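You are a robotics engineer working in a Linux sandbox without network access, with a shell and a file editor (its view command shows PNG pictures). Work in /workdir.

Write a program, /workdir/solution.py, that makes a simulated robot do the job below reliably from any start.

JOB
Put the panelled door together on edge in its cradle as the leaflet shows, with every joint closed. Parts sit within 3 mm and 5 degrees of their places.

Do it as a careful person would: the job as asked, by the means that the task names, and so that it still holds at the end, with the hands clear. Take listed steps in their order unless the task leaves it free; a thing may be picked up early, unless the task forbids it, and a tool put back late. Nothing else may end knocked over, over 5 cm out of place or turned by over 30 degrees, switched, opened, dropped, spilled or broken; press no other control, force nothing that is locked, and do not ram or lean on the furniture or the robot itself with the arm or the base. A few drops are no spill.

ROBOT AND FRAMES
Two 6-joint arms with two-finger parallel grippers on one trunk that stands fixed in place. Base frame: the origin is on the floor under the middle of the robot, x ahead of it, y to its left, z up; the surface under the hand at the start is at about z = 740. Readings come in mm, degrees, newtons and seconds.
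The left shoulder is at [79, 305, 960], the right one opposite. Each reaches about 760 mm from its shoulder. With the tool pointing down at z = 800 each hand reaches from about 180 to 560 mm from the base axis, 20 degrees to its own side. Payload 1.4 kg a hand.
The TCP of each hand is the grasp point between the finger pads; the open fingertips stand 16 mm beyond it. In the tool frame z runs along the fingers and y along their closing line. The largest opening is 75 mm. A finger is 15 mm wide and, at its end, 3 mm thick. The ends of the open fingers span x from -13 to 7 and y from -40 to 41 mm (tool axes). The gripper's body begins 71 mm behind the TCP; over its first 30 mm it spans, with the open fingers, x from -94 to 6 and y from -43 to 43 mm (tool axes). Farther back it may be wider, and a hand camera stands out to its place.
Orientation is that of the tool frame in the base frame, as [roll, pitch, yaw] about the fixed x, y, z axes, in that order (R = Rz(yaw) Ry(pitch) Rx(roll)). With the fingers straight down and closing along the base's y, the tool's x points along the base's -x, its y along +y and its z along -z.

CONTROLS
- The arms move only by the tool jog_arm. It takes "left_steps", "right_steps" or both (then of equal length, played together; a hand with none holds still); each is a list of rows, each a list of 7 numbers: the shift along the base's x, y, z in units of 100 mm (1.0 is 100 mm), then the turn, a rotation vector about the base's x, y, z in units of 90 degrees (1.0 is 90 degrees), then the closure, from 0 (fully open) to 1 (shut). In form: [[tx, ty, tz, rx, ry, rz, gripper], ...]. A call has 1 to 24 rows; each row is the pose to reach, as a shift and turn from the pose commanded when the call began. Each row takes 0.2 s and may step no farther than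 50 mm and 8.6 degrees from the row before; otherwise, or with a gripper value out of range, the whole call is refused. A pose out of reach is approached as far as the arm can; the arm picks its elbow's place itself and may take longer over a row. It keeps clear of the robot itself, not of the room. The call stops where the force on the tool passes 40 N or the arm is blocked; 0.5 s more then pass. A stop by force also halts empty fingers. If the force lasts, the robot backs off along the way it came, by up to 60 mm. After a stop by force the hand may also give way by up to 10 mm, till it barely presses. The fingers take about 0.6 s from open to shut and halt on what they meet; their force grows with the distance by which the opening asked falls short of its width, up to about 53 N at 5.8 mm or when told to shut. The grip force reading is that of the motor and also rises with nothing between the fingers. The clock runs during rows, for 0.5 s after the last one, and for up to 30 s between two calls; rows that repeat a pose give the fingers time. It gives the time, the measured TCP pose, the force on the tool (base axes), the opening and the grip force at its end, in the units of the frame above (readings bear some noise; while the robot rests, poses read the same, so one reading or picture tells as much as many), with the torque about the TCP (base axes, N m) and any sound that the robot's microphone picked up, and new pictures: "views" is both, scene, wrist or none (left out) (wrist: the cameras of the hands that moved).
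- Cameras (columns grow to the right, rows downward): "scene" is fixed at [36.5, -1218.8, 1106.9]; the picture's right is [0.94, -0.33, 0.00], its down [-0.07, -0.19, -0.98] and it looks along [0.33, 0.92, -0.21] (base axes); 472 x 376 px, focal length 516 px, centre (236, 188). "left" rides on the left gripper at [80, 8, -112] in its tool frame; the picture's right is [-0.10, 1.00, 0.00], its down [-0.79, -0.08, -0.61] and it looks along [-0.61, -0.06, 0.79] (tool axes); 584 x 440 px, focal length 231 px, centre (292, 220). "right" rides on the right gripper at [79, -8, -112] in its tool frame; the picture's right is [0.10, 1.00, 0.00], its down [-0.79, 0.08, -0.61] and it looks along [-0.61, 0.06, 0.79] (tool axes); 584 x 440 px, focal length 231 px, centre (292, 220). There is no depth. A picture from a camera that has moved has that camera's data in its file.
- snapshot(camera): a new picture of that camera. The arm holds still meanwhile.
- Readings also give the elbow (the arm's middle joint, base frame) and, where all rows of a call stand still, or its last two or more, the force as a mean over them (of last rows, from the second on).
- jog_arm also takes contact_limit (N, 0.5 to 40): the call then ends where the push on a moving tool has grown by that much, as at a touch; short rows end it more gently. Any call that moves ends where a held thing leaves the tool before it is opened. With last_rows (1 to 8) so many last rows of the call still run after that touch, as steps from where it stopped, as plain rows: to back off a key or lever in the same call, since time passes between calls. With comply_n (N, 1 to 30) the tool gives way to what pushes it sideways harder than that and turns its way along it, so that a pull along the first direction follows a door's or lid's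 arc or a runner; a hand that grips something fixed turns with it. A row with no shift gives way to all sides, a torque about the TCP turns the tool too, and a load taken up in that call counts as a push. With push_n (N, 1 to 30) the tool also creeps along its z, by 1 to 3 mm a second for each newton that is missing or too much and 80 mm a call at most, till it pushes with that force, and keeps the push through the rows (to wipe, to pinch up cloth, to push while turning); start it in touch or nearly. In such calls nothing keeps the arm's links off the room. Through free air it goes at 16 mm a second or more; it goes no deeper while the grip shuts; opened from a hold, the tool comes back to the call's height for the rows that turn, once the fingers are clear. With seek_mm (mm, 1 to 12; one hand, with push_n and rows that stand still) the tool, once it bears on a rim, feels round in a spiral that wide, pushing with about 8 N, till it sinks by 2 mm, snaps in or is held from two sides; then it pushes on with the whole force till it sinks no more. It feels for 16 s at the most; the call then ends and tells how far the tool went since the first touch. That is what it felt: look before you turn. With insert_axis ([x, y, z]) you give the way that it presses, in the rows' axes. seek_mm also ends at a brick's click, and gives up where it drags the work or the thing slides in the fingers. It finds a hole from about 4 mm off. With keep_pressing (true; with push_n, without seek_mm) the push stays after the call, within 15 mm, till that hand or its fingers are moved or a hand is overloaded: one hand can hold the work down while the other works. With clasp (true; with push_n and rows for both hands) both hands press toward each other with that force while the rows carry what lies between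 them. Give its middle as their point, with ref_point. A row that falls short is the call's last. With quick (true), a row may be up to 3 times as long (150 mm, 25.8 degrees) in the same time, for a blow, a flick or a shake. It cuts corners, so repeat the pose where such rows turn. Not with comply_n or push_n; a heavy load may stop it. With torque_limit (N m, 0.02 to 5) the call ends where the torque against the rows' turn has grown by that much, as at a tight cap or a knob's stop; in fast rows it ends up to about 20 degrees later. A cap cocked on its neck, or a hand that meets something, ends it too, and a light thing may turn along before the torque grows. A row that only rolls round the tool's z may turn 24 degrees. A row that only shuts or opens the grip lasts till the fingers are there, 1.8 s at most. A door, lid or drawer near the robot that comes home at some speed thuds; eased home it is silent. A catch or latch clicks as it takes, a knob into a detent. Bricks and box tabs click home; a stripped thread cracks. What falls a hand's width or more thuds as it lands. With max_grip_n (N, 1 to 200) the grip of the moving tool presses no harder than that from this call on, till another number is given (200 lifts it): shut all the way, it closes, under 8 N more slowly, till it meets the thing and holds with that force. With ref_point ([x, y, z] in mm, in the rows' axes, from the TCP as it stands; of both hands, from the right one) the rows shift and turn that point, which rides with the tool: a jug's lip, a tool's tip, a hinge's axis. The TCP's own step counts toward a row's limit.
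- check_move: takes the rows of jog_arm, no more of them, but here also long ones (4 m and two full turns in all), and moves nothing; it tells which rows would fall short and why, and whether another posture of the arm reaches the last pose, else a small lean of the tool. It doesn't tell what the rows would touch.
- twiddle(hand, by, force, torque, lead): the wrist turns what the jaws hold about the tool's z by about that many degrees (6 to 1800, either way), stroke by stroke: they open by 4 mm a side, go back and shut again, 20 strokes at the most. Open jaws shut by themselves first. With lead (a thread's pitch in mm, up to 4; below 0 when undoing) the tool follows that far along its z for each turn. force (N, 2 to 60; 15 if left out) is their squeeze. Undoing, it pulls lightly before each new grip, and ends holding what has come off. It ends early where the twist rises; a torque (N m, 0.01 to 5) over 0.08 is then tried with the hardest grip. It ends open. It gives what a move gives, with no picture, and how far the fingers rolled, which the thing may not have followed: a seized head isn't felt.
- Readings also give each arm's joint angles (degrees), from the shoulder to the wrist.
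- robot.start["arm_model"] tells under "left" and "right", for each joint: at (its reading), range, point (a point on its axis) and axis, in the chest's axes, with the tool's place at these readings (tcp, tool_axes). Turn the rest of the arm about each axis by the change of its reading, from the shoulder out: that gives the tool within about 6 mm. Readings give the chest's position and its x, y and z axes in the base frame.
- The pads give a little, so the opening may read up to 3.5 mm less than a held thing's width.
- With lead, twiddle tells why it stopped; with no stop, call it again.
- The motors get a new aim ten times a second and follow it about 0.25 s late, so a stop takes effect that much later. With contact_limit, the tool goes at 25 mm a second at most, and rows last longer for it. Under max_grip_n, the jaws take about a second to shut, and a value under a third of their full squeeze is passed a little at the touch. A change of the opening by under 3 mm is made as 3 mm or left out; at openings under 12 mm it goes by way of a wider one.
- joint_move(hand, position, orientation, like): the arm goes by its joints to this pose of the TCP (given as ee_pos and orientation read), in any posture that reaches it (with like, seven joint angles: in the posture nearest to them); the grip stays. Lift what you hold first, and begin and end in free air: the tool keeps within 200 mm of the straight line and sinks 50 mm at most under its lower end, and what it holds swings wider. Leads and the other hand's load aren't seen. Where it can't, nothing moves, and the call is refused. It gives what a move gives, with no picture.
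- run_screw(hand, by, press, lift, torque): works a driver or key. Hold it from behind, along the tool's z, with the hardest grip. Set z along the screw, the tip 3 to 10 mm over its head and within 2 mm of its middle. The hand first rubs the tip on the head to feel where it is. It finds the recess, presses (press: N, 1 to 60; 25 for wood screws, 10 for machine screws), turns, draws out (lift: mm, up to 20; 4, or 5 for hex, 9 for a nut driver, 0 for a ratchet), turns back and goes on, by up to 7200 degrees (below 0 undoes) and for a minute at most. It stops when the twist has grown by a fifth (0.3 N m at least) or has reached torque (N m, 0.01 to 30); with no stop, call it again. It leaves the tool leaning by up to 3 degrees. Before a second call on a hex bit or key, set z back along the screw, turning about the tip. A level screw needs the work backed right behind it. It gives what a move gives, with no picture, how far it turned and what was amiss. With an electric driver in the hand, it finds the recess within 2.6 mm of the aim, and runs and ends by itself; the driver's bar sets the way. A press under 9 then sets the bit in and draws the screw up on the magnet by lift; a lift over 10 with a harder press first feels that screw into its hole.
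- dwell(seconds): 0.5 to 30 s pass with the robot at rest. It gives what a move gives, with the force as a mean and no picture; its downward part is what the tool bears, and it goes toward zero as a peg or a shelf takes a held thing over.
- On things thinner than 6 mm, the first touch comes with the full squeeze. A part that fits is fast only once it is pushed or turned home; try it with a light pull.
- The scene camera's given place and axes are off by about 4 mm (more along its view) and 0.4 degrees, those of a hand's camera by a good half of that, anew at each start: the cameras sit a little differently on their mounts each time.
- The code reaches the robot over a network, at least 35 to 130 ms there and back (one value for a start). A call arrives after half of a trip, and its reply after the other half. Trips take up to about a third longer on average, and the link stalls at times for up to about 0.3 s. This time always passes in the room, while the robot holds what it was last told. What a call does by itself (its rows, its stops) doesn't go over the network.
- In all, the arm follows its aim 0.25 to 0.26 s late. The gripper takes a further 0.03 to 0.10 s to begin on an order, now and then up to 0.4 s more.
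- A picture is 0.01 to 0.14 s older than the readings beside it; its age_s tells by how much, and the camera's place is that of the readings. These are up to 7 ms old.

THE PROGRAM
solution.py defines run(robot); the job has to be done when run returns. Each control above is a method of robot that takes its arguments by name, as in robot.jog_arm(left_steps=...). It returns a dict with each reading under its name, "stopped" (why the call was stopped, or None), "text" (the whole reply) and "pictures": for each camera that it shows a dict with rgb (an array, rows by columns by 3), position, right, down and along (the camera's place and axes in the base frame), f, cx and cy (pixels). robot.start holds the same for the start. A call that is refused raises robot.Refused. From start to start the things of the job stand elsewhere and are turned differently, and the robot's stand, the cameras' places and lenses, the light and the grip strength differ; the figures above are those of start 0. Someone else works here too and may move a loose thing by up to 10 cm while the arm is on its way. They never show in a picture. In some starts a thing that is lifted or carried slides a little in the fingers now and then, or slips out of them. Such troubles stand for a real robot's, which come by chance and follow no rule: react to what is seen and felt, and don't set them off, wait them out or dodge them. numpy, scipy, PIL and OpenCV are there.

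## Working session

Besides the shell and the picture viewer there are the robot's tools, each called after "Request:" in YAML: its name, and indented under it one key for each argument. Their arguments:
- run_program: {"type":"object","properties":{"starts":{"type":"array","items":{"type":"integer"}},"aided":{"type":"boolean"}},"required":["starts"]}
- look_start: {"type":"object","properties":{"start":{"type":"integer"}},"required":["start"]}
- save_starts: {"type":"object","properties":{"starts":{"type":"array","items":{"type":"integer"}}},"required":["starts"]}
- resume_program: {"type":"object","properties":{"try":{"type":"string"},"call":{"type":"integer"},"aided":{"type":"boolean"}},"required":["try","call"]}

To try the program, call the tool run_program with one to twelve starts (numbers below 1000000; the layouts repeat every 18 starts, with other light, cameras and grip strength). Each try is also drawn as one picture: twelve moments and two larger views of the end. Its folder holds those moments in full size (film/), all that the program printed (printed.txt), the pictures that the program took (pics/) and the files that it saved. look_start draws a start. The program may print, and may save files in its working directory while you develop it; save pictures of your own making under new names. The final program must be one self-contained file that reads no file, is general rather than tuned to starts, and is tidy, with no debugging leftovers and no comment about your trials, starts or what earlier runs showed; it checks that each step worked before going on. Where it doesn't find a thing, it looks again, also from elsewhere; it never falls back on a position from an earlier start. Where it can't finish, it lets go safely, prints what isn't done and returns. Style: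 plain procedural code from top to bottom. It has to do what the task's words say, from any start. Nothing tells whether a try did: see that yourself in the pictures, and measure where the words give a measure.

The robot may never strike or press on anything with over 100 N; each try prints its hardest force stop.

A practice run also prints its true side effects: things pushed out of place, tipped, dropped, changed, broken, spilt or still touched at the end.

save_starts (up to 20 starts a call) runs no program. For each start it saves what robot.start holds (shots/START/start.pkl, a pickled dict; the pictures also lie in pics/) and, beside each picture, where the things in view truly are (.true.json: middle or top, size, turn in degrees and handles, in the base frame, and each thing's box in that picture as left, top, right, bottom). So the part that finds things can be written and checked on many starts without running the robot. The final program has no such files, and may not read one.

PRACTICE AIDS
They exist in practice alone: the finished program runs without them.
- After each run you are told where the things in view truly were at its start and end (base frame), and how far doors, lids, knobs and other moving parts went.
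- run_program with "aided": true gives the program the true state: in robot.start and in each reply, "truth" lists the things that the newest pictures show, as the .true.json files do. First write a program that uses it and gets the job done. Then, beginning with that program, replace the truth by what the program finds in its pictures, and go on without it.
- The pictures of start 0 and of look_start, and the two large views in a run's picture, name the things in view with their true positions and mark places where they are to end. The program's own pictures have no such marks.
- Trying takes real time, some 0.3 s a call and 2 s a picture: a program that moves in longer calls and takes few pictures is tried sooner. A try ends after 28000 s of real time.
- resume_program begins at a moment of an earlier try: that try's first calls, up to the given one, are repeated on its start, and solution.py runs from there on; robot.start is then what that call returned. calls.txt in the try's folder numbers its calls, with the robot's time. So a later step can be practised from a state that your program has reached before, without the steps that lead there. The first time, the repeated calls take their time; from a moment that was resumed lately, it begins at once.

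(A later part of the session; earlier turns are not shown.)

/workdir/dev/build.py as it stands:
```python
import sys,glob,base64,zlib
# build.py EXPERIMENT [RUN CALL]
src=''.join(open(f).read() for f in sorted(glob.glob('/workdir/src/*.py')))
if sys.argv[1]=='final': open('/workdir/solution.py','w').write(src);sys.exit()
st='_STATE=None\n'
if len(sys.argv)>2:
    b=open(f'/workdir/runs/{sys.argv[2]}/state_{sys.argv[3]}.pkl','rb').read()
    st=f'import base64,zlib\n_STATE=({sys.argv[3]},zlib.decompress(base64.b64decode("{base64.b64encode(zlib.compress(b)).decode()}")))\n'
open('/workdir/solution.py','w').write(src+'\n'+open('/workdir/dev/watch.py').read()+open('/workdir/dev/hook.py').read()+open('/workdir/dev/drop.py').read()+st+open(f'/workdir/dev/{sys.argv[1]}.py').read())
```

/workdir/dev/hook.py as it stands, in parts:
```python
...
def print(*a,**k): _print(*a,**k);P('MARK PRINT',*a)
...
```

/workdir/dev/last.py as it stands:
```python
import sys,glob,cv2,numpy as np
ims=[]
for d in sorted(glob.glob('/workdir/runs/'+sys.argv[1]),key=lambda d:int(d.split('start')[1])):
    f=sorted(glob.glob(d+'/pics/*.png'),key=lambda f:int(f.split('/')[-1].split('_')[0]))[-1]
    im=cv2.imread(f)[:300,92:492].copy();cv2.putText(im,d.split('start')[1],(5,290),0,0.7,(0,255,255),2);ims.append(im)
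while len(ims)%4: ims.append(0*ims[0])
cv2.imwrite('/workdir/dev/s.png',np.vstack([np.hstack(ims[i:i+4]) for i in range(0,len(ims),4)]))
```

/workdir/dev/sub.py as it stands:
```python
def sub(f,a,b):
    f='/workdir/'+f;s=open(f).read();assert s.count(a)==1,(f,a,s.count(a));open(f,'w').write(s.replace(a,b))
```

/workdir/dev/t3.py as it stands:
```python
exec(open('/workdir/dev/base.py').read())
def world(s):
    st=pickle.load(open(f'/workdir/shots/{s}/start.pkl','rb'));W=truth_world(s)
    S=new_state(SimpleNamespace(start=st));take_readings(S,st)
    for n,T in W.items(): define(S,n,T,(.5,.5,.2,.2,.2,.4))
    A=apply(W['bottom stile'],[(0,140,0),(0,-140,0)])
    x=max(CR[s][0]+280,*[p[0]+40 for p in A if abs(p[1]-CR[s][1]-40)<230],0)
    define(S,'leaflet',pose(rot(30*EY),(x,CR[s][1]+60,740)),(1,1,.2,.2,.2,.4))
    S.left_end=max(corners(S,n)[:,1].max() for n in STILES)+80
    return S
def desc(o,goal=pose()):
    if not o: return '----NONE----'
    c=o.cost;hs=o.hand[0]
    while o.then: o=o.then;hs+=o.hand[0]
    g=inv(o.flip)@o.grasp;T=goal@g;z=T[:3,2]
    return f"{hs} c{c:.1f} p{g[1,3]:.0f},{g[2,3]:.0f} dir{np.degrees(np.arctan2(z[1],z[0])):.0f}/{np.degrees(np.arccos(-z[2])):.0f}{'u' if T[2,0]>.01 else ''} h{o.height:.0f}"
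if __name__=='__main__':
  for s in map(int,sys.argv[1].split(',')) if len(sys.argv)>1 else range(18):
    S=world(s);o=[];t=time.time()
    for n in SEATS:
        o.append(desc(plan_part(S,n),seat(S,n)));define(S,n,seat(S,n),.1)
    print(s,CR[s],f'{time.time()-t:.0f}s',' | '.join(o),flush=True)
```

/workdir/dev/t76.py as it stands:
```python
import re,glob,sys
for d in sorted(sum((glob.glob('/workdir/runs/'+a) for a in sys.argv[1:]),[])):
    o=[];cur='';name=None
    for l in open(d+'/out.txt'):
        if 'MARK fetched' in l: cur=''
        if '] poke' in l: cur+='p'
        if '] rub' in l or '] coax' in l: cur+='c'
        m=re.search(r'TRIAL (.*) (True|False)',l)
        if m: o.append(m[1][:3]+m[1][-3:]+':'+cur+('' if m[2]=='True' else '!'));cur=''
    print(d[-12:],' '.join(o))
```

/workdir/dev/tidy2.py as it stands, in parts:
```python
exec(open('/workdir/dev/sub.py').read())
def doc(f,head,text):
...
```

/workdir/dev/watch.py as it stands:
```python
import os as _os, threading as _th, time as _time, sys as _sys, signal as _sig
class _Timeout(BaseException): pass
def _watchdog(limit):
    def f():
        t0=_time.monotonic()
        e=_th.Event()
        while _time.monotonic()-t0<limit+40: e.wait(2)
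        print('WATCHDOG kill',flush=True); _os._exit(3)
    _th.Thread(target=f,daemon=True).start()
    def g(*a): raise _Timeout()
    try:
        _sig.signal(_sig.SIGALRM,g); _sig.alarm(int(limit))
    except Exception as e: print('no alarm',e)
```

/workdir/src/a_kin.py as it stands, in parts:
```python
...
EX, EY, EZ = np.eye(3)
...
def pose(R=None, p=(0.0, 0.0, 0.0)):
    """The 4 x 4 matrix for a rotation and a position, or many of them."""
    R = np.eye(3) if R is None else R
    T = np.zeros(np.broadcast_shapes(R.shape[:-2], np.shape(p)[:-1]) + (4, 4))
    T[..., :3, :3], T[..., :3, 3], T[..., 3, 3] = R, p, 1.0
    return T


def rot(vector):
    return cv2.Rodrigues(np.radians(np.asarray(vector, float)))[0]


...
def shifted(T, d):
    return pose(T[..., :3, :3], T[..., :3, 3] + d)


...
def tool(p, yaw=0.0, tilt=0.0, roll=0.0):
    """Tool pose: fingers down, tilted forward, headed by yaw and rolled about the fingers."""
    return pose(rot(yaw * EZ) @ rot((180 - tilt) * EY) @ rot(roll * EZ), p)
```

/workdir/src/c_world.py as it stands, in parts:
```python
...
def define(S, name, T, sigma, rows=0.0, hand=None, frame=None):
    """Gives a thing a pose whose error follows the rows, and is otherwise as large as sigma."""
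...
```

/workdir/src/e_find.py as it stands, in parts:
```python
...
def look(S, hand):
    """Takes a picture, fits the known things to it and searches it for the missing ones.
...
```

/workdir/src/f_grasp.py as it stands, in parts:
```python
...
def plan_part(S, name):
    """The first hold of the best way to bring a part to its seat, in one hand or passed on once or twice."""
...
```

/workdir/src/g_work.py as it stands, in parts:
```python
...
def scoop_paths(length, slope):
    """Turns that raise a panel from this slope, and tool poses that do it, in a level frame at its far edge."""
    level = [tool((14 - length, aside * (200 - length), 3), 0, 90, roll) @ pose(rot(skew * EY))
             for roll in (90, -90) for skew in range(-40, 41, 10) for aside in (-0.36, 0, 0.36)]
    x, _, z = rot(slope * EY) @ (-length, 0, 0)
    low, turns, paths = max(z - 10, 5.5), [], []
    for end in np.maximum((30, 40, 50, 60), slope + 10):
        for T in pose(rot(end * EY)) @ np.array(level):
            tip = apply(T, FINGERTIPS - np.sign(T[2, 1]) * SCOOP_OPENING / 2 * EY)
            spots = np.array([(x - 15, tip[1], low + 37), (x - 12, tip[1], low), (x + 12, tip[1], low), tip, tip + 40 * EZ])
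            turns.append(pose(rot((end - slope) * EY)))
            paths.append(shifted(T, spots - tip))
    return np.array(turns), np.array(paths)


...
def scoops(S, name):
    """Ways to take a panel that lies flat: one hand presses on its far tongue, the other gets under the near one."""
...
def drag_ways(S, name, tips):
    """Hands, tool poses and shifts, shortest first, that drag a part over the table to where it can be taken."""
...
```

```bash
cd /workdir; sed -n 55p src/f_grasp.py; sed -n 148p src/g_work.py; cat dev/mock2.py; cat dev/rp.py | head -40; cat dev/t78.py | head -40
```

```text
    """A cost for each run of tool poses that grows near the joints' limits and the stand; infinite beyond the limits."""
            spots = np.array([(x - 15, tip[1], low + 37), (x - 12, tip[1], low), (x + 12, tip[1], low), tip, tip + 40 * EZ])
# dry run: ideal arms, perfect knowledge (looks change nothing). mock2.py LAYOUT [maxcalls]
import pickle,sys,os,numpy as np
from scipy.spatial.transform import Rotation as Rot
sys.path.insert(0,'/workdir');sys.path.insert(0,'/workdir/dev');os.makedirs('/tmp/mock',exist_ok=True);os.chdir('/tmp/mock')
import solution as M
B={};exec(open('/workdir/dev/t3.py').read().split('if __name__')[0],B)
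L=int(sys.argv[1]);W=B['world'](L);MAX=int(sys.argv[2]) if len(sys.argv)>2 else 900
class R:
    class Refused(Exception): pass
    def __init__(s):
        s.start=pickle.load(open(f'/workdir/shots/{L}/start.pkl','rb'));s.T={h:M.read_pose(s.start,h) for h in M.HANDS};s.w={h:75. for h in M.HANDS};s.n=0;s.last={}
        s.m={h:M.inv(s.T[h])@M.camera_pose(s.start['pictures'][h]) for h in M.HANDS}
    def rep(s):
        s.n+=1
        if s.n>MAX: raise KeyboardInterrupt
        r={'stopped':None,'text':'','t':s.n}
        for h,T in s.T.items():
            a=M._G.S.arms[h];q=M.ik(h,T)-a.side*a.friction;T=M.fk(h,q)
            r.update({h+'_ee_pos':T[:3,3],h+'_orientation':Rot.from_matrix(T[:3,:3]).as_euler('xyz',degrees=True),h+'_width':s.w[h],h+'_force':[0,0,0]})
        return r
    def check_move(s,**k): return {'text':'every row is in reach'}
    def joint_move(s,**k): return s.rep()
    def jog_arm(s,**k):
        for h in M.HANDS:
            if h+'_steps' in k:
                r=np.array(k[h+'_steps'][-1]);s.T[h]=M.pose(M.rot(90*r[3:6])@s.T[h][:3,:3],s.T[h][:3,3]+100*r[:3])
                if r[6]<1: s.w[h]=75*(1-r[6]);s.last[h]=s.w[h]
                else: s.w[h]=max(s.last[h]-18,10)
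        return s.rep()
    def snapshot(s,camera):
        C=M.fk(camera,M._G.S.arms[camera].q)@s.m[camera];p=dict(s.start['pictures'][camera]);p.update(rgb=np.full_like(p['rgb'],90),right=C[:3,0],down=C[:3,1],along=C[:3,2],position=C[:3,3])
        return {'pictures':{camera:p},'text':'','stopped':None}
def fit(S,view,names,limit=40): return S.x,S.P,{n:(100,.8) for n in names}
def discover(S,view): S.missing=set()
_n=M._new0
def new(robot):
    S=_n(robot)
    for n in W.things: M.define(S,n,B['where'](W,n),(.5,.5,.2,.2,.2,.4))
    S.missing=set();S.sorted=True;S.left_end=W.left_end;return S
_fb=M.fills_bay
M.FRICTION=M.FRICTION*0;M.STIFFNESS=M.STIFFNESS*1e3;M.strain=lambda S,h:np.zeros(6);M.fit=fit;M.discover=discover;M._new0=new;M.fills_bay=lambda *a:_fb(*a) or True
M.run(R())
# rp.py RUN a b : replies
exec(open('/workdir/dev/pv.py').read().split("if __name__")[0])
for l in load(sys.argv[1],range(int(sys.argv[2]),int(sys.argv[3])+1)):
    r=l['reply'];h=[h for h in HANDS if h+'_steps' in l['args']]
    if not h: print(l['n'],l['name'],l['args'].get('camera'));continue
    h=h[0];S=SimpleNamespace(**pickle.loads(l['S']));take=ik(h,read_pose(r,h));S.arms[h].q=take;T=hand_pose(S,h)
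    rows=np.array(l['args'][h+'_steps'])
    print(l['n'],h,len(rows),'cl %.2f'%rows[-1,6],'tcp',T[:3,3].round(1),'z',T[:3,2].round(2),'F',r.get(h+'_mean force') or r[h+'_force'],'w',r[h+'_width'],r[h+'_finger_force'],r['stopped'],r['text'].split('\n')[0][:60] if len(sys.argv)>4 else '')
exec(open('/workdir/dev/base.py').read())
cases=pickle.load(open('/workdir/dev/grip_cases.pkl','rb'))
cg0=check_grip
def cg1(S, view, name):
    G, eye = grip_of(S, name), (inv(where(S, name)) @ camera_state(S, view)[0])[:3, 3]
    closing, along = np.abs(G[:3, 1]).round(), EY if name in STILES else EZ
    shifts = [s * along for s in (-24, -12, 12, 24) if name in PANELS] + [s * np.cross(closing, along) for s in (-10,-5, 0,5, 10)]
    turns = [turned(pose(), angle * closing, G[:3, 3]) for angle in (-25, -16, -8,-3,3, 8, 16, 25)]
    refit(S, view, name, [*pose(None, np.array(shifts)), *turns], np.r_[4 - 3.8 * closing, 0.3 + 3 * closing])
    check_length(S, view, name)
def cg2(S, view, name):
    G, eye = grip_of(S, name), (inv(where(S, name)) @ camera_state(S, view)[0])[:3, 3]
    closing, along = np.abs(G[:3, 1]).round(), EY if name in STILES else EZ
    shifts = [s * along for s in (-24, -12, 12, 24) if name in PANELS] + [s * np.cross(closing, along) for s in (-10,-5, 0,5, 10)]
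    turns = [turned(pose(), angle * closing, G[:3, 3]) for angle in (-25, -16, -8,-3,3, 8, 16, 25)]
    refit(S, view, name, [*pose(None, np.array(shifts)), *turns], np.r_[4 - 3.8 * closing-3*along, 0.3 + 3 * closing])
    check_length(S, view, name)
def cg3(S, view, name):
    G = grip_of(S, name)
    closing, along = np.abs(G[:3, 1]).round(), EY if name in STILES else EZ
    sigma = np.r_[4 - 3.8 * closing, 0.3 + 3 * closing]
    turns = [turned(pose(), angle * closing, G[:3, 3]) for angle in (-25, -16, -8, -3, 3, 8, 16, 25)]
    refit(S, view, name, [*pose(None, np.outer((-10, -5, 0, 5, 10), np.cross(closing, along))), *turns], sigma)
    check_length(S, view, name)
    refit(S, view, name, pose(None, np.outer((-24, -12, 12, 24), along)), sigma)
for run,n,name,l in cases:
    o=[]
    for cg in [globals()[a] for a in sys.argv[1:]]:
        check_grip=cg
        S=SimpleNamespace(**pickle.loads(l['S']));S.robot=SimpleNamespace(snapshot=lambda camera:l['reply'])
        G=grip_of(S,name);v=look(S,l['args']['camera']);D=G@inv(grip_of(S,name))
        al=1 if name in STILES else 2;d=D[:3,3]
        o.append('%+4.0f %3.0f %3.0f° %3d/%.2f'%(d[al],np.linalg.norm(np.delete(d,al)),np.linalg.norm(turn_of(D)),*v['seen'].get(name,(0,0))))
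    if abs(float(o[0].split()[0])-float(o[1].split()[0]))>3: print(run[-3:],'%4d'%n,name[:3]+name[-3:],'own' if l['args']['camera']==S.things[name].hand else 'oth',' | '.join(o),flush=True)
```

```bash
cd /workdir; python3 - <<'E'
exec(open('dev/sub.py').read())
sub('src/f_grasp.py','''"""A cost for each run of tool poses that grows near the joints' limits and the stand; infinite beyond the limits."""''','''"""A cost for each run of tool poses that grows near the stand and the joints' limits, infinite beyond these."""''')
sub('src/g_work.py','''            spots = np.array([(x - 15, tip[1], low + 37), (x - 12, tip[1], low), (x + 12, tip[1], low), tip, tip + 40 * EZ])
''','''            under = [(x - 15, tip[1], low + 37), (x - 12, tip[1], low), (x + 12, tip[1], low)]
''')
sub('src/g_work.py','''shifted(T, spots - tip))''','''shifted(T, np.array([*under, tip, tip + 40 * EZ]) - tip))''')
E
cat dev/base.py; cat dev/pv.py | head -30; cat > dev/eq.py <<'E'
# eq.py OLD : compares old/OLD with src on logged looks, plans, scoops
import sys,glob,types,pickle,numpy as np,copy
def mod(d):
    m=types.ModuleType('m');exec(''.join(open(f).read() for f in sorted(glob.glob(d+'/*.py'))),m.__dict__);return m
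A,B=mod('/workdir/old/'+sys.argv[1]),mod('/workdir/src')
from types import SimpleNamespace
P={};exec(open('/workdir/dev/pv.py').read().split("if __name__")[0],P)
def st(l):
    S=SimpleNamespace(**pickle.loads(l['S']));S.robot=SimpleNamespace(snapshot=lambda camera:l['reply']);S.surveys=0;return S
for run in sys.argv[2:]:
    ls=[l for l in P['load'](run,range(1,900)) if l['name']=='snapshot']
    worst=0
    for l in ls[:12]+ls[12::9]:
        o=[]
        for M in (A,B):
            S=st(l);v=M.look(S,l['args']['camera']);o.append((S,v))
        d=np.abs(o[0][0].x-o[1][0].x).max();worst=max(worst,d)
        if d>1e-3 or o[0][0].missing!=o[1][0].missing or len(o[0][0].hints)!=len(o[1][0].hints): print('DIFF',run,l['n'],d)
    print(run,len(ls),worst,flush=True)
E
python3 dev/eq.py src_pretidy 049_start144 049_start153
```

```text
import pickle,json,sys,time,glob,os
sys.path.insert(0,'/workdir/dev');from sheet import sheet
from lay import CR,things
for _f in sorted(glob.glob('/workdir/src/*.py')): exec(compile(open(_f).read(),_f,'exec'))
np.set_printoptions(precision=2,suppress=True,linewidth=200)
def truth_world(s,ts=None):
    W={'cradle':pose(None,(*CR[s%18],740))};n={'rail':0,'panel':0};A=rot(-90*EZ)
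    for t in ts or things(s%18):
        R=rot(t['yaw']*EZ);c=t['centre']
        if t['name']=='ash stile': W['top stile' if t['tilt']>90 else 'bottom stile']=pose(R@A,c)
        if t['name']=='ash muntin': W['muntin']=pose(R@rot(90*EX)@A,c)
        if t['name']=='ash rail':
            T=pose(R@rot(90*EX)@A,c)
            if T[1,1]<0: T=T@pose(rot(180*EZ))
            W[('first','second')[n['rail']]+' rail']=T;n['rail']+=1
        if t['name']=='walnut panel': W[('first','second')[n['panel']]+' panel']=pose(R@A,c);n['panel']+=1
    if 'second panel' in W:
        a,b=W['first panel'],W['second panel'];W['holder']=pose(a[:3,:3],(*(a[:2,3]+b[:2,3])/2,740))
    return W
def overlay(S,view,names=None,s=2,gam=.8):
    C=camera_state(S,view)[0];order=list(S.things)
    ed=visible_edges(view,scene_from(S,view,C),[order.index(n) for n in names or order],4)
    im=cv2.resize((255*(view['rgb']/255)**gam).astype('u1'),None,fx=s,fy=s,interpolation=cv2.INTER_CUBIC)
    if len(ed['uv']):
        pl,st=edge_profiles(view,ed,4);q=nearest_edges(pl,st,.9)[1][:,(pl.shape[1]-1)//2]
        for uv,k in zip(ed['uv'],q): cv2.circle(im,tuple(np.round(((uv+.5)*s-.5)*16).astype(int)),12,(0,255,255) if k>.3 else (255,0,0),-1,cv2.LINE_AA,4)
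    return np.ascontiguousarray(im[::-1,::-1])
# pv.py RUN call,call,... [cols] [scale] [crop u0,v0,u1,v1 in upright picture] : pictures with overlay
exec(open('/workdir/dev/base.py').read())
def load(run,only=None):
    f=open(f'/workdir/runs/{run}/log.pkl','rb');o=[]
    for _ in range(99999):
        try: l=pickle.load(f)
        except EOFError: break
        o+=[a for a in (l if isinstance(l,list) else [l]) if only is None or a['n'] in only]
    return o
def state(l,key='after'):
    S=SimpleNamespace(**pickle.loads(l.get(key) or l['S']))
    S.robot=SimpleNamespace(start={'pictures':l['reply']['pictures']},snapshot=lambda camera:l['reply'])
    return S,take_view(S,l['args']['camera'])
if __name__=='__main__':
    L={l["n"]:l for l in load(sys.argv[1])};ims=[];sc=float(sys.argv[4]) if len(sys.argv)>4 else 1
    for k in sys.argv[2].split(','):
        raw=k.endswith('r');l=L[int(k.rstrip('r'))];S,v=state(l)
        im=overlay(S,v,s=sc) if not raw else np.ascontiguousarray(cv2.resize((255*(v['rgb']/255)**.8).astype('u1'),None,fx=sc,fy=sc,interpolation=cv2.INTER_CUBIC)[::-1,::-1])
        if len(sys.argv)>5: a,b,c,d=[int(float(t)*sc) for t in sys.argv[5].split(',')];im=np.ascontiguousarray(im[b:d,a:c])
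        cv2.putText(im,k,(5,20),0,.7,(255,255,0),2);ims.append(im)
    sheet(ims,int(sys.argv[3]) if len(sys.argv)>3 else 3,'/workdir/dev/s.png')
049_start144 276 0
049_start153 174 0
```

```bash
cd /workdir; cat > dev/eq2.py <<'E'
# eq2.py OLD : plans, scoops and drags, old against new
exec(open('/workdir/dev/eq.py').read().split('for run in')[0])
import time
rng=np.random.default_rng(0)
for run in sys.argv[2:]:
    ls=[l for l in P['load'](run,range(1,2000)) if l['name']=='snapshot']
    l=[l for l in ls if len(pickle.loads(l['S'])['done'])==4 and not any(a.holds for a in pickle.loads(l['S'])['arms'].values())][1]
    for k in range(3):
        c=rng.uniform((260,-250),(420,250));yaw=rng.uniform(0,180);o=[]
        for M in (A,B):
            S=st(l);n='first panel';S.fallen={n};S.in_holder=S.in_holder-{n}
            S.failures=[(n,'left',M.tool((300,0,800))),(n,'right',M.tool((300,0,800),30,20))]
            M.define(S,n,M.pose(M.rot(yaw*M.EZ)@M.rot(90*M.EY),(*c,745.5)),.5)
            sc=sorted(M.scoops(S,n),key=lambda o:o[0]);d=next(M.drag_ways(S,n,np.r_[c,751]),None);p=M.plan_part(S,'top stile')
            o.append((len(sc),sc and round(sc[0][0],5),sc and sc[0][2].sum().round(4),d and (d[0],d[1].sum().round(4),tuple(d[2].round(2))),round(p.cost,5)))
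        print(run,o[0]==o[1],o[0] if o[0]==o[1] else o,flush=True)
E
timeout 500 python3 dev/eq2.py src_pretidy 049_start144 049_start150; python3 dev/build.py ex11; for L in 1 7; do timeout 250 python3 dev/mock2.py $L | tail -1; done
```

```text
049_start144 True (23, np.float64(-1.56453), np.float64(-49.0524), ('right', np.float64(1011.6998), (np.float64(-34.47), np.float64(28.93), np.float64(0.0))), np.float64(2.88088))
049_start144 True (10, np.float64(-0.71918), np.float64(-107.0465), ('left', np.float64(1191.8038), (np.float64(45.0), np.float64(0.0), np.float64(0.0))), np.float64(2.88088))
049_start144 True (24, np.float64(-0.77196), np.float64(-608.7595), ('left', np.float64(1244.6656), (np.float64(-7.81), np.float64(44.32), np.float64(0.0))), np.float64(2.88088))
049_start150 True (16, np.float64(0.23533), np.float64(-630.8172), ('left', np.float64(1338.516), (np.float64(-61.28), np.float64(51.42), np.float64(0.0))), np.float64(2.22427))
049_start150 True (31, np.float64(-1.93367), np.float64(22.7349), ('right', np.float64(935.7432), (np.float64(45.0), np.float64(0.0), np.float64(0.0))), np.float64(2.22427))
049_start150 True (24, np.float64(-1.64171), np.float64(-613.8066), ('left', np.float64(1242.55), (np.float64(45.0), np.float64(0.0), np.float64(0.0))), np.float64(2.22427))
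The door is together.
The door is together.
```

```bash
cd /workdir; cp -r src old/src_tidy; seq 0 17 | OMP_NUM_THREADS=1 OPENBLAS_NUM_THREADS=1 timeout 560 xargs -P2 -I{} sh -c 'echo {} $(timeout 200 python3 dev/mock2.py {} 2>&1 | tail -2)'
```

```text
1 The door is together.
0 The door is together.
2 The door is together.
3 The door is together.
4 The door is together.
5 The door is together.
6 The door is together.
7 The door is together.
8 The door is together.
9 The door is together.
10 The door is together.
11 The door is together.
12 The door is together.
13 The door is together.
14 The door is together.
15 The door is together.
16 The door is together.
17 The door is together.
```

Request:
run_program:
  starts: [156,157,158,159,160,161,162,163,164,165,166,167]

```text
start 156: the program ran to its end; ended at 1071 s after 1178 calls; force stops 0; side effects: none; picture: runs/050_start156/film.png
truly, at the start (base frame, mm): ash stile middle [417.0, 230.0, 758.0], turned 23.0 degrees; ash stile middle [485.0, 373.0, 758.0], turned 9.0 degrees; ash rail middle [342.0, -151.0, 750.0], turned -120.0 degrees; ash rail middle [452.0, -407.0, 750.0], turned -125.0 degrees; ash muntin middle [348.0, -248.0, 750.0], turned -91.0 degrees; walnut panel middle [621.0, -275.0, 823.0], turned -53.0 degrees; walnut panel middle [663.0, -243.0, 823.0], turned -53.0 degrees
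truly, at the end (base frame, mm): ash stile middle [470.0, 20.0, 770.0], turned -90.0 degrees; ash stile middle [470.0, 20.0, 944.0], turned -90.0 degrees; ash rail middle [470.0, 142.0, 857.0], turned -90.0 degrees; ash rail middle [470.0, -102.0, 857.0], turned 90.0 degrees; ash muntin middle [470.0, 20.0, 857.0], turned -90.0 degrees; walnut panel middle [470.0, 80.0, 856.0], turned 90.0 degrees; walnut panel middle [470.0, -39.0, 856.0], turned 90.0 degrees
The door is together.

start 157: the program ran to its end; ended at 1037 s after 784 calls; force stops 0; side effects: none; picture: runs/050_start157/film.png
truly, at the start (base frame, mm): ash stile middle [306.0, 219.0, 758.0], turned -165.0 degrees; ash stile middle [354.0, 339.0, 758.0], turned -3.0 degrees; ash rail middle [267.0, -245.0, 750.0], turned -100.0 degrees; ash rail middle [258.0, -443.0, 750.0], turned -78.0 degrees; ash muntin middle [274.0, -330.0, 750.0], turned -90.0 degrees; walnut panel middle [425.0, -318.0, 823.0], turned -76.0 degrees; walnut panel middle [476.0, -305.0, 823.0], turned -76.0 degrees; panel holder middle [450.0, -311.0, 752.0], turned -76.0 degrees; leaflet middle [667.0, 31.0, 873.0], turned -94.0 degrees
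truly, at the end (base frame, mm): ash stile middle [370.0, -30.0, 770.0], turned 90.0 degrees; ash stile middle [370.0, -30.0, 944.0], turned -90.0 degrees; ash rail middle [370.0, 93.0, 857.0], turned -90.0 degrees; ash rail middle [370.0, -152.0, 857.0], turned 90.0 degrees; ash muntin middle [370.0, -29.0, 857.0], turned 90.0 degrees; walnut panel middle [370.0, 31.0, 856.0], turned 90.0 degrees; walnut panel middle [370.0, -90.0, 856.0], turned 90.0 degrees; model drawer middle [452.0, 595.0, 760.0], turned -93.0 degrees; panel holder middle [450.0, -312.0, 752.0], turned -76.0 degrees
The door is together.

start 158: the program ran to its end; ended at 899 s after 831 calls; force stops 0; side effects: none; picture: runs/050_start158/film.png
truly, at the start (base frame, mm): ash stile middle [345.0, 138.0, 758.0], turned -68.0 degrees; ash stile middle [400.0, 386.0, 758.0], turned 1.0 degrees; ash rail middle [338.0, -181.0, 750.0], turned -93.0 degrees; ash rail middle [358.0, -320.0, 750.0], turned -103.0 degrees; ash muntin middle [359.0, -243.0, 750.0], turned -92.0 degrees; walnut panel middle [646.0, -178.0, 823.0], turned -87.0 degrees; walnut panel middle [697.0, -175.0, 823.0], turned -87.0 degrees
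truly, at the end (base frame, mm): ash stile middle [470.0, 70.0, 770.0], turned -90.0 degrees; ash stile middle [470.0, 70.0, 944.0], turned -90.0 degrees; ash rail middle [470.0, -52.0, 857.0], turned 90.0 degrees; ash rail middle [470.0, 192.0, 857.0], turned -90.0 degrees; walnut panel middle [470.0, 130.0, 856.0], turned -90.0 degrees; walnut panel middle [470.0, 10.0, 856.0], turned -90.0 degrees
Trying again: the top stile doesn't sit in the hand as planned.
The door is together.

start 159: the program ran to its end; ended at 763 s after 665 calls; force stops 0; side effects: none; picture: runs/050_start159/film.png
truly, at the start (base frame, mm): ash stile middle [464.0, 332.0, 758.0], turned 150.0 degrees; ash stile middle [445.0, 487.0, 758.0], turned -7.0 degrees; ash rail middle [305.0, -127.0, 750.0], turned -82.0 degrees; ash rail middle [413.0, -317.0, 750.0], turned -96.0 degrees; ash muntin middle [410.0, -231.0, 750.0], turned -95.0 degrees; walnut panel middle [511.0, -98.0, 823.0], turned -94.0 degrees; walnut panel middle [563.0, -102.0, 823.0], turned -94.0 degrees; panel holder middle [537.0, -100.0, 752.0], turned -94.0 degrees; leaflet middle [732.0, 147.0, 873.0], turned -90.0 degrees
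truly, at the end (base frame, mm): ash stile middle [420.0, 120.0, 770.0], turned 90.0 degrees; ash stile middle [420.0, 120.0, 944.0], turned -90.0 degrees; ash rail middle [420.0, 242.0, 857.0], turned -90.0 degrees; ash rail middle [420.0, -2.0, 857.0], turned 90.0 degrees; ash muntin middle [420.0, 120.0, 857.0], turned -90.0 degrees; walnut panel middle [420.0, 181.0, 856.0], turned -90.0 degrees; walnut panel middle [420.0, 59.0, 856.0], turned -90.0 degrees; model drawer middle [276.0, 745.0, 760.0], turned -87.0 degrees; model drawer middle [389.0, 745.0, 760.0], turned -90.0 degrees
The door is together.

start 160: the program ran to its end; ended at 1134 s after 1030 calls; force stops 0; side effects: none; picture: runs/050_start160/film.png
truly, at the start (base frame, mm): ash stile middle [307.0, 257.0, 758.0], turned 89.0 degrees; ash stile middle [433.0, 462.0, 758.0], turned -10.0 degrees; ash rail middle [341.0, -90.0, 750.0], turned -114.0 degrees; ash rail middle [434.0, -283.0, 750.0], turned -91.0 degrees; ash muntin middle [283.0, -220.0, 750.0], turned -88.0 degrees; walnut panel middle [530.0, -147.0, 823.0], turned -74.0 degrees; walnut panel middle [580.0, -133.0, 823.0], turned -74.0 degrees; panel holder middle [555.0, -140.0, 752.0], turned -74.0 degrees
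truly, at the end (base frame, mm): ash stile middle [420.0, 120.0, 770.0], turned 90.0 degrees; ash stile middle [420.0, 120.0, 944.0], turned -90.0 degrees; ash rail middle [420.0, 242.0, 857.0], turned -90.0 degrees; ash rail middle [420.0, -2.0, 857.0], turned 90.0 degrees; ash muntin middle [420.0, 120.0, 857.0], turned -90.0 degrees; walnut panel middle [420.0, 180.0, 856.0], turned -90.0 degrees; walnut panel middle [420.0, 60.0, 856.0], turned -90.0 degrees; model drawer middle [276.0, 745.0, 760.0], turned -87.0 degrees; model drawer middle [389.0, 745.0, 760.0], turned -90.0 degrees
Trying again: the top stile doesn't sit in the hand as planned.
The door is together.

start 161: the program ran to its end; ended at 901 s after 825 calls; force stops 0; side effects: none; picture: runs/050_start161/film.png
truly, at the start (base frame, mm): ash stile middle [324.0, 594.0, 758.0], turned -154.0 degrees; ash stile middle [334.0, 349.0, 758.0], turned 21.0 degrees; ash rail middle [344.0, -100.0, 750.0], turned -99.0 degrees; ash rail middle [367.0, -304.0, 750.0], turned -125.0 degrees; ash muntin middle [389.0, -184.0, 750.0], turned -78.0 degrees; walnut panel middle [532.0, -141.0, 823.0], turned -88.0 degrees; walnut panel middle [584.0, -139.0, 823.0], turned -88.0 degrees; leaflet middle [680.0, 230.0, 873.0], turned -96.0 degrees
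truly, at the end (base frame, mm): ash stile middle [370.0, 121.0, 770.0], turned 90.0 degrees; ash stile middle [370.0, 121.0, 944.0], turned -90.0 degrees; ash rail middle [370.0, 243.0, 857.0], turned -90.0 degrees; ash rail middle [370.0, -1.0, 857.0], turned 90.0 degrees; ash muntin middle [370.0, 121.0, 857.0], turned 90.0 degrees; walnut panel middle [370.0, 181.0, 856.0], turned -90.0 degrees; walnut panel middle [370.0, 61.0, 856.0], turned -90.0 degrees; model drawer middle [226.0, 745.0, 760.0], turned -87.0 degrees; model drawer middle [339.0, 745.0, 760.0], turned -90.0 degrees; model drawer middle [452.0, 746.0, 760.0], turned -93.0 degrees; striped model door middle [231.0, 875.0, 793.0], turned -90.0 degrees
The door is together.

start 162: the program ran to its end; ended at 823 s after 755 calls; force stops 0; side effects: none; picture: runs/050_start162/film.png
truly, at the start (base frame, mm): ash stile middle [597.0, 9.0, 758.0], turned -73.0 degrees; ash stile middle [494.0, 339.0, 758.0], turned 25.0 degrees; ash rail middle [348.0, -213.0, 750.0], turned -106.0 degrees; ash rail middle [339.0, -420.0, 750.0], turned -97.0 degrees; ash muntin middle [338.0, -339.0, 750.0], turned -78.0 degrees; walnut panel middle [544.0, -334.0, 823.0], turned -123.0 degrees; walnut panel middle [588.0, -362.0, 823.0], turned -123.0 degrees; model drawer middle [326.0, 595.0, 760.0], turned -87.0 degrees; model drawer middle [439.0, 595.0, 760.0], turned -90.0 degrees; striped model door middle [331.0, 725.0, 793.0], turned -90.0 degrees; model drawer middle [552.0, 596.0, 760.0], turned -93.0 degrees; striped model door middle [369.0, 725.0, 793.0], turned -90.0 degrees; panel holder middle [566.0, -348.0, 752.0], turned -123.0 degrees; narrow model backboard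 middle [411.0, 725.0, 793.0], turned -90.0 degrees; narrow model backboard middle [449.0, 725.0, 793.0], turned -90.0 degrees; back holder middle [430.0, 725.0, 753.0], turned -90.0 degrees
truly, at the end (base frame, mm): ash stile middle [470.0, -30.0, 770.0], turned -90.0 degrees; ash stile middle [470.0, -30.0, 944.0], turned -90.0 degrees; ash rail middle [470.0, -152.0, 857.0], turned 90.0 degrees; walnut panel middle [470.0, -89.0, 856.0], turned -90.0 degrees; model drawer middle [326.0, 595.0, 760.0], turned -87.0 degrees; striped model door middle [331.0, 725.0, 793.0], turned -90.0 degrees; model drawer middle [439.0, 595.0, 760.0], turned -90.0 degrees; striped model door middle [369.0, 725.0, 793.0], turned -90.0 degrees; narrow model backboard middle [411.0, 725.0, 793.0], turned -90.0 degrees; narrow model backboard middle [449.0, 725.0, 793.0], turned -90.0 degrees; back holder middle [430.0, 725.0, 753.0], turned -90.0 degrees; wide model backboard middle [487.0, 725.0, 793.0], turned -90.0 degrees; panel holder middle [562.0, -347.0, 752.0], turned -124.0 degrees
The door is together.

start 163: the program ran to its end; ended at 806 s after 682 calls; force stops 0; side effects: none; picture: runs/050_start163/film.png
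truly, at the start (base frame, mm): ash stile middle [258.0, 57.0, 758.0], turned -84.0 degrees; ash stile middle [418.0, 417.0, 758.0], turned 17.0 degrees; ash rail middle [294.0, -136.0, 750.0], turned -90.0 degrees; ash rail middle [334.0, -365.0, 750.0], turned -79.0 degrees; ash muntin middle [263.0, -231.0, 750.0], turned -115.0 degrees; walnut panel middle [447.0, -241.0, 823.0], turned -67.0 degrees; walnut panel middle [495.0, -221.0, 823.0], turned -67.0 degrees; panel holder middle [471.0, -231.0, 752.0], turned -67.0 degrees; leaflet middle [600.0, 85.0, 873.0], turned -86.0 degrees
truly, at the end (base frame, mm): ash stile middle [370.0, 70.0, 770.0], turned -90.0 degrees; ash stile middle [370.0, 70.0, 944.0], turned -90.0 degrees; ash rail middle [370.0, 192.0, 857.0], turned -90.0 degrees; ash rail middle [370.0, -52.0, 857.0], turned 90.0 degrees; ash muntin middle [370.0, 70.0, 857.0], turned -90.0 degrees; walnut panel middle [370.0, 130.0, 856.0], turned 90.0 degrees; walnut panel middle [370.0, 10.0, 856.0], turned 90.0 degrees; panel holder middle [471.0, -231.0, 752.0], turned -67.0 degrees
The door is together.

start 164: the program ran to its end; ended at 1111 s after 1025 calls; force stops 0; side effects: none; picture: runs/050_start164/film.png
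truly, at the start (base frame, mm): ash stile middle [341.0, 245.0, 758.0], turned -127.0 degrees; ash stile middle [406.0, 425.0, 758.0], turned 3.0 degrees; ash rail middle [366.0, -121.0, 750.0], turned -99.0 degrees; ash rail middle [354.0, -349.0, 750.0], turned -91.0 degrees; ash muntin middle [393.0, -265.0, 750.0], turned -85.0 degrees; walnut panel middle [539.0, -269.0, 823.0], turned -107.0 degrees; walnut panel middle [589.0, -284.0, 823.0], turned -107.0 degrees; leaflet middle [751.0, 50.0, 873.0], turned -75.0 degrees
truly, at the end (base frame, mm): ash stile middle [470.0, 70.0, 770.0], turned 90.0 degrees; ash stile middle [470.0, 70.0, 944.0], turned -90.0 degrees; ash rail middle [470.0, 192.0, 857.0], turned -90.0 degrees; ash rail middle [470.0, -52.0, 857.0], turned 90.0 degrees; ash muntin middle [470.0, 70.0, 857.0], turned 90.0 degrees; walnut panel middle [470.0, 131.0, 856.0], turned -90.0 degrees; walnut panel middle [470.0, 10.0, 856.0], turned -90.0 degrees; model drawer middle [326.0, 695.0, 760.0], turned -87.0 degrees; model drawer middle [439.0, 695.0, 760.0], turned -90.0 degrees; striped model door middle [331.0, 825.0, 793.0], turned -90.0 degrees; striped model door middle [369.0, 825.0, 793.0], turned -90.0 degrees
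The door is together.

start 165: the program ran to its end; ended at 814 s after 722 calls; force stops 0; side effects: none; picture: runs/050_start165/film.png
truly, at the start (base frame, mm): ash stile middle [549.0, 30.0, 758.0], turned -91.0 degrees; ash stile middle [560.0, 311.0, 758.0], turned -13.0 degrees; ash rail middle [432.0, -258.0, 750.0], turned -105.0 degrees; ash rail middle [431.0, -454.0, 750.0], turned -72.0 degrees; ash muntin middle [433.0, -369.0, 750.0], turned -92.0 degrees; walnut panel middle [633.0, -328.0, 823.0], turned -122.0 degrees; walnut panel middle [677.0, -356.0, 823.0], turned -122.0 degrees; panel holder middle [655.0, -342.0, 752.0], turned -122.0 degrees
truly, at the end (base frame, mm): ash stile middle [470.0, -30.0, 770.0], turned -90.0 degrees; ash stile middle [470.0, -29.0, 944.0], turned -90.0 degrees; ash rail middle [470.0, 93.0, 857.0], turned -90.0 degrees; ash rail middle [470.0, -151.0, 857.0], turned 90.0 degrees; ash muntin middle [470.0, -29.0, 857.0], turned -90.0 degrees; walnut panel middle [470.0, 32.0, 856.0], turned -90.0 degrees; walnut panel middle [470.0, -88.0, 856.0], turned -90.0 degrees
The door is together.

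start 166: the program ran to its end; ended at 947 s after 820 calls; force stops 0; side effects: none; picture: runs/050_start166/film.png
truly, at the start (base frame, mm): ash stile middle [388.0, 395.0, 758.0], turned -7.0 degrees; ash stile middle [391.0, 483.0, 758.0], turned 8.0 degrees; ash rail middle [302.0, -63.0, 750.0], turned -94.0 degrees; ash rail middle [348.0, -222.0, 750.0], turned -75.0 degrees; ash muntin middle [360.0, -124.0, 750.0], turned -93.0 degrees; walnut panel middle [516.0, -107.0, 823.0], turned -118.0 degrees; walnut panel middle [561.0, -132.0, 823.0], turned -118.0 degrees
truly, at the end (base frame, mm): ash stile middle [420.0, 170.0, 770.0], turned -90.0 degrees; ash stile middle [420.0, 170.0, 944.0], turned 90.0 degrees; ash rail middle [420.0, 48.0, 857.0], turned 90.0 degrees; ash rail middle [420.0, 292.0, 857.0], turned -90.0 degrees; ash muntin middle [420.0, 170.0, 857.0], turned 90.0 degrees; walnut panel middle [420.0, 230.0, 856.0], turned 90.0 degrees; walnut panel middle [420.0, 109.0, 856.0], turned -90.0 degrees; model drawer middle [276.0, 795.0, 760.0], turned -87.0 degrees
The door is together.

start 167: the program ran to its end; ended at 1070 s after 898 calls; force stops 0; side effects: none; picture: runs/050_start167/film.png
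truly, at the start (base frame, mm): ash stile middle [615.0, 158.0, 758.0], turned 104.0 degrees; ash stile middle [523.0, 385.0, 758.0], turned -5.0 degrees; ash rail middle [355.0, -47.0, 750.0], turned -85.0 degrees; ash rail middle [494.0, -253.0, 750.0], turned -69.0 degrees; ash muntin middle [384.0, -168.0, 750.0], turned -90.0 degrees; walnut panel middle [556.0, -97.0, 823.0], turned -98.0 degrees; walnut panel middle [607.0, -104.0, 823.0], turned -98.0 degrees; panel holder middle [581.0, -101.0, 752.0], turned -98.0 degrees
truly, at the end (base frame, mm): ash stile middle [470.0, 170.0, 770.0], turned 90.0 degrees; ash stile middle [470.0, 170.0, 944.0], turned -90.0 degrees; ash rail middle [470.0, 292.0, 857.0], turned -90.0 degrees; ash muntin middle [470.0, 170.0, 857.0], turned -90.0 degrees; walnut panel middle [470.0, 231.0, 856.0], turned -90.0 degrees; walnut panel middle [470.0, 111.0, 856.0], turned -90.0 degrees; model drawer middle [326.0, 795.0, 760.0], turned -87.0 degrees
Trying again: the first panel has slipped out of the left hand.
The door is together.
```

```bash
cd /workdir; python3 dev/stats.py '050*'; python3 dev/t76.py '050*'; python3 dev/last.py '050*'; grep -E 'MARK|TRACE|STOP' runs/050_start167/out.txt | cut -c1-170 | tail -32
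```

```text
050_start156 L12 OK 1070s bs:w fr:Ps/w sr:hPPPs/w mm:Ps/w fp:PcPcPPcPc/ sp:Pcc/ ts:Pccc/w
050_start157 L13 OK 1036s bs:w fr:Ps/w sr:hPsPs/w mm:hPs/w fp:hPP/ sp:PPPc/ ts:PPcc/w
050_start158 L14 OK 898s bs:w fr:Ps/w sr:Ps/w mm:Ps/w fp:PcPc/ sp:Pc/ ts:|PPPcccc/ww
050_start159 L15 OK 762s bs:w fr:PsPs/w sr:hPs/w mm:Ps/w fp:P/ sp:PPPc/ ts:PPc/w
050_start160 L16 OK 1133s bs:w fr:PPs/w sr:hPPs/w mm:PPsPsPsXPPssPssPssXPPsPssPss/w fp:PcPc/PPc/ sp:Pc/ ts:|PPcPc/ww
050_start161 L17 OK 901s bs:w fr:PPs/w sr:hPs/w mm:hPs/w fp:Pc/ sp:hPcPcP/ ts:Pc/w
050_start162 L0  OK 823s bs:w fr:PsPs/w sr:hPs/w mm:Ps/w fp:Pc/ sp:PcPc/ ts:Pc/w
050_start163 L1  OK 806s bs:w fr:Ps/w sr:hPPs/w mm:Ps/w fp:P/ sp:Pc/ ts:PPPcc/w
050_start164 L2  OK 1111s bs:w fr:Ps/w sr:hPPs/w mm:hPs/w fp:Pc/ sp:PcPcPcPc/ ts:Pc/w
050_start165 L3  OK 813s bs:w fr:Ps/w sr:hPs/w mm:Ps/w fp:Pc/ sp:PcPPc/ ts:Pc/w
050_start166 L4  OK 946s bs:w fr:hPPs/w sr:hPs/w mm:P/w fp:hhPc/ sp:PPc/ ts:Pc/w
050_start167 L5  OK 1069s bs:w fr:hP/w sr:Ps/w mm:PsPs/w fp:|hPc/ sp:Pc/ ts:Pc/w
050_start156 firail:pc secail:pppc muntin:pc firnel:pcpcppcpc secnel:pcc topile:pccc
050_start157 firail:pc secail:pcpc muntin:pc firnel:pp secnel:pppc topile:ppcc
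050_start158 firail:pc secail:pc muntin:pc firnel:pcpc secnel:pc topile:pppcccc
050_start159 firail:pcpc secail:pc muntin:pc firnel:p secnel:pppc topile:ppc
050_start160 firail:ppc secail:ppc muntin:ppcpcpc! muntin:ppccpccpcc! muntin:ppcpccpcc firnel:pcpc firnel:ppc secnel:pc topile:ppcpc
050_start161 firail:ppc secail:pc muntin:pc firnel:pc secnel:pcpcp topile:pc
050_start162 firail:pcpc secail:pc muntin:pc firnel:pc secnel:pcpc topile:pc
050_start163 firail:pc secail:ppc muntin:pc firnel:p secnel:pc topile:pppcc
050_start164 firail:pc secail:ppc muntin:pc firnel:pc secnel:pcpcpcpc topile:pc
050_start165 firail:pc secail:pc muntin:pc firnel:pc secnel:pcppc topile:pc
050_start166 firail:ppc secail:pc muntin:p firnel:pc secnel:ppc topile:pc
050_start167 firail:p secail:pc muntin:pcpc firnel:pc secnel:pc topile:pc
[132] MARK checked 2 -0.6/-0.6 t=259.0 cpu=40 real=255 checks=83
[135] MARK sorted t=272.3 cpu=41 real=258 checks=86
[146] MARK fetched second rail t=295.2 cpu=45 real=283 checks=92
[169] MARK checked 3 0.0/0.0 t=342.3 cpu=50 real=325 checks=105
[172] MARK sorted t=354.3 cpu=50 real=328 checks=108
[199] MARK tracked muntin True [ 328. -153.  750.] [-1. -0. -0.] 
[199] MARK sorted t=420.4 cpu=73 real=432 checks=122
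[209] MARK fetched muntin t=445.2 cpu=76 real=446 checks=127
[238] MARK checked 4 -0.5/-0.5 t=501.8 cpu=82 real=501 checks=142
[241] MARK sorted t=514.1 cpu=83 real=505 checks=145
[262] MARK freed True [578.91 -97.54 740.01] [-20.96  -0.28 115.69]
[263] MARK fetched first panel t=558.5 cpu=85 real=528 checks=161
[264] STOPPED stopped in row 16 (left hand): the held thing left the tool; the commanded pose is now the measured one
[264] MARK PRINT Trying again: the first panel has slipped out of the left hand.
[264] TRACE notice_drop:781 < send:816 < move:840 < move:2570 < move:2647 < travel:861 < hand_over:2070 < run:2477
[291] MARK tracked first panel True [ 394. -175.  789.] [ 0.01 -1.    0.  ] 
[291] MARK sorted t=621.1 cpu=99 real=579 checks=177
[312] MARK tracked first panel True [ 341. -185.  745.] [ 1.   -0.04  0.01] 
[312] MARK sorted t=684.0 cpu=116 real=631 checks=189
[342] MARK scooped first panel True left [ 339. -196.  825.]
[342] MARK fetched first panel t=745.4 cpu=118 real=659 checks=210
[361] MARK handed t=785.9 cpu=121 real=684 checks=222
[392] MARK checked 5 -0.5/-0.5 t=830.1 cpu=124 real=715 checks=237
[395] MARK sorted t=841.7 cpu=124 real=718 checks=240
[419] MARK freed True [577.01 -99.65 740.19] [ 27.15   1.76 117.22]
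[420] MARK fetched second panel t=891.3 cpu=127 real=741 checks=259
[479] MARK checked 6 -0.5/-0.5 t=957.6 cpu=131 real=795 checks=302
[482] MARK sorted t=968.5 cpu=131 real=798 checks=305
[493] MARK fetched top stile t=986.3 cpu=133 real=809 checks=311
[541] MARK checked 7 0.1/0.3 t=1054.8 cpu=142 real=883 checks=349
[545] MARK PRINT The door is together.
[545] MARK end t=1069.5 cpu=143 real=888 checks=353
```

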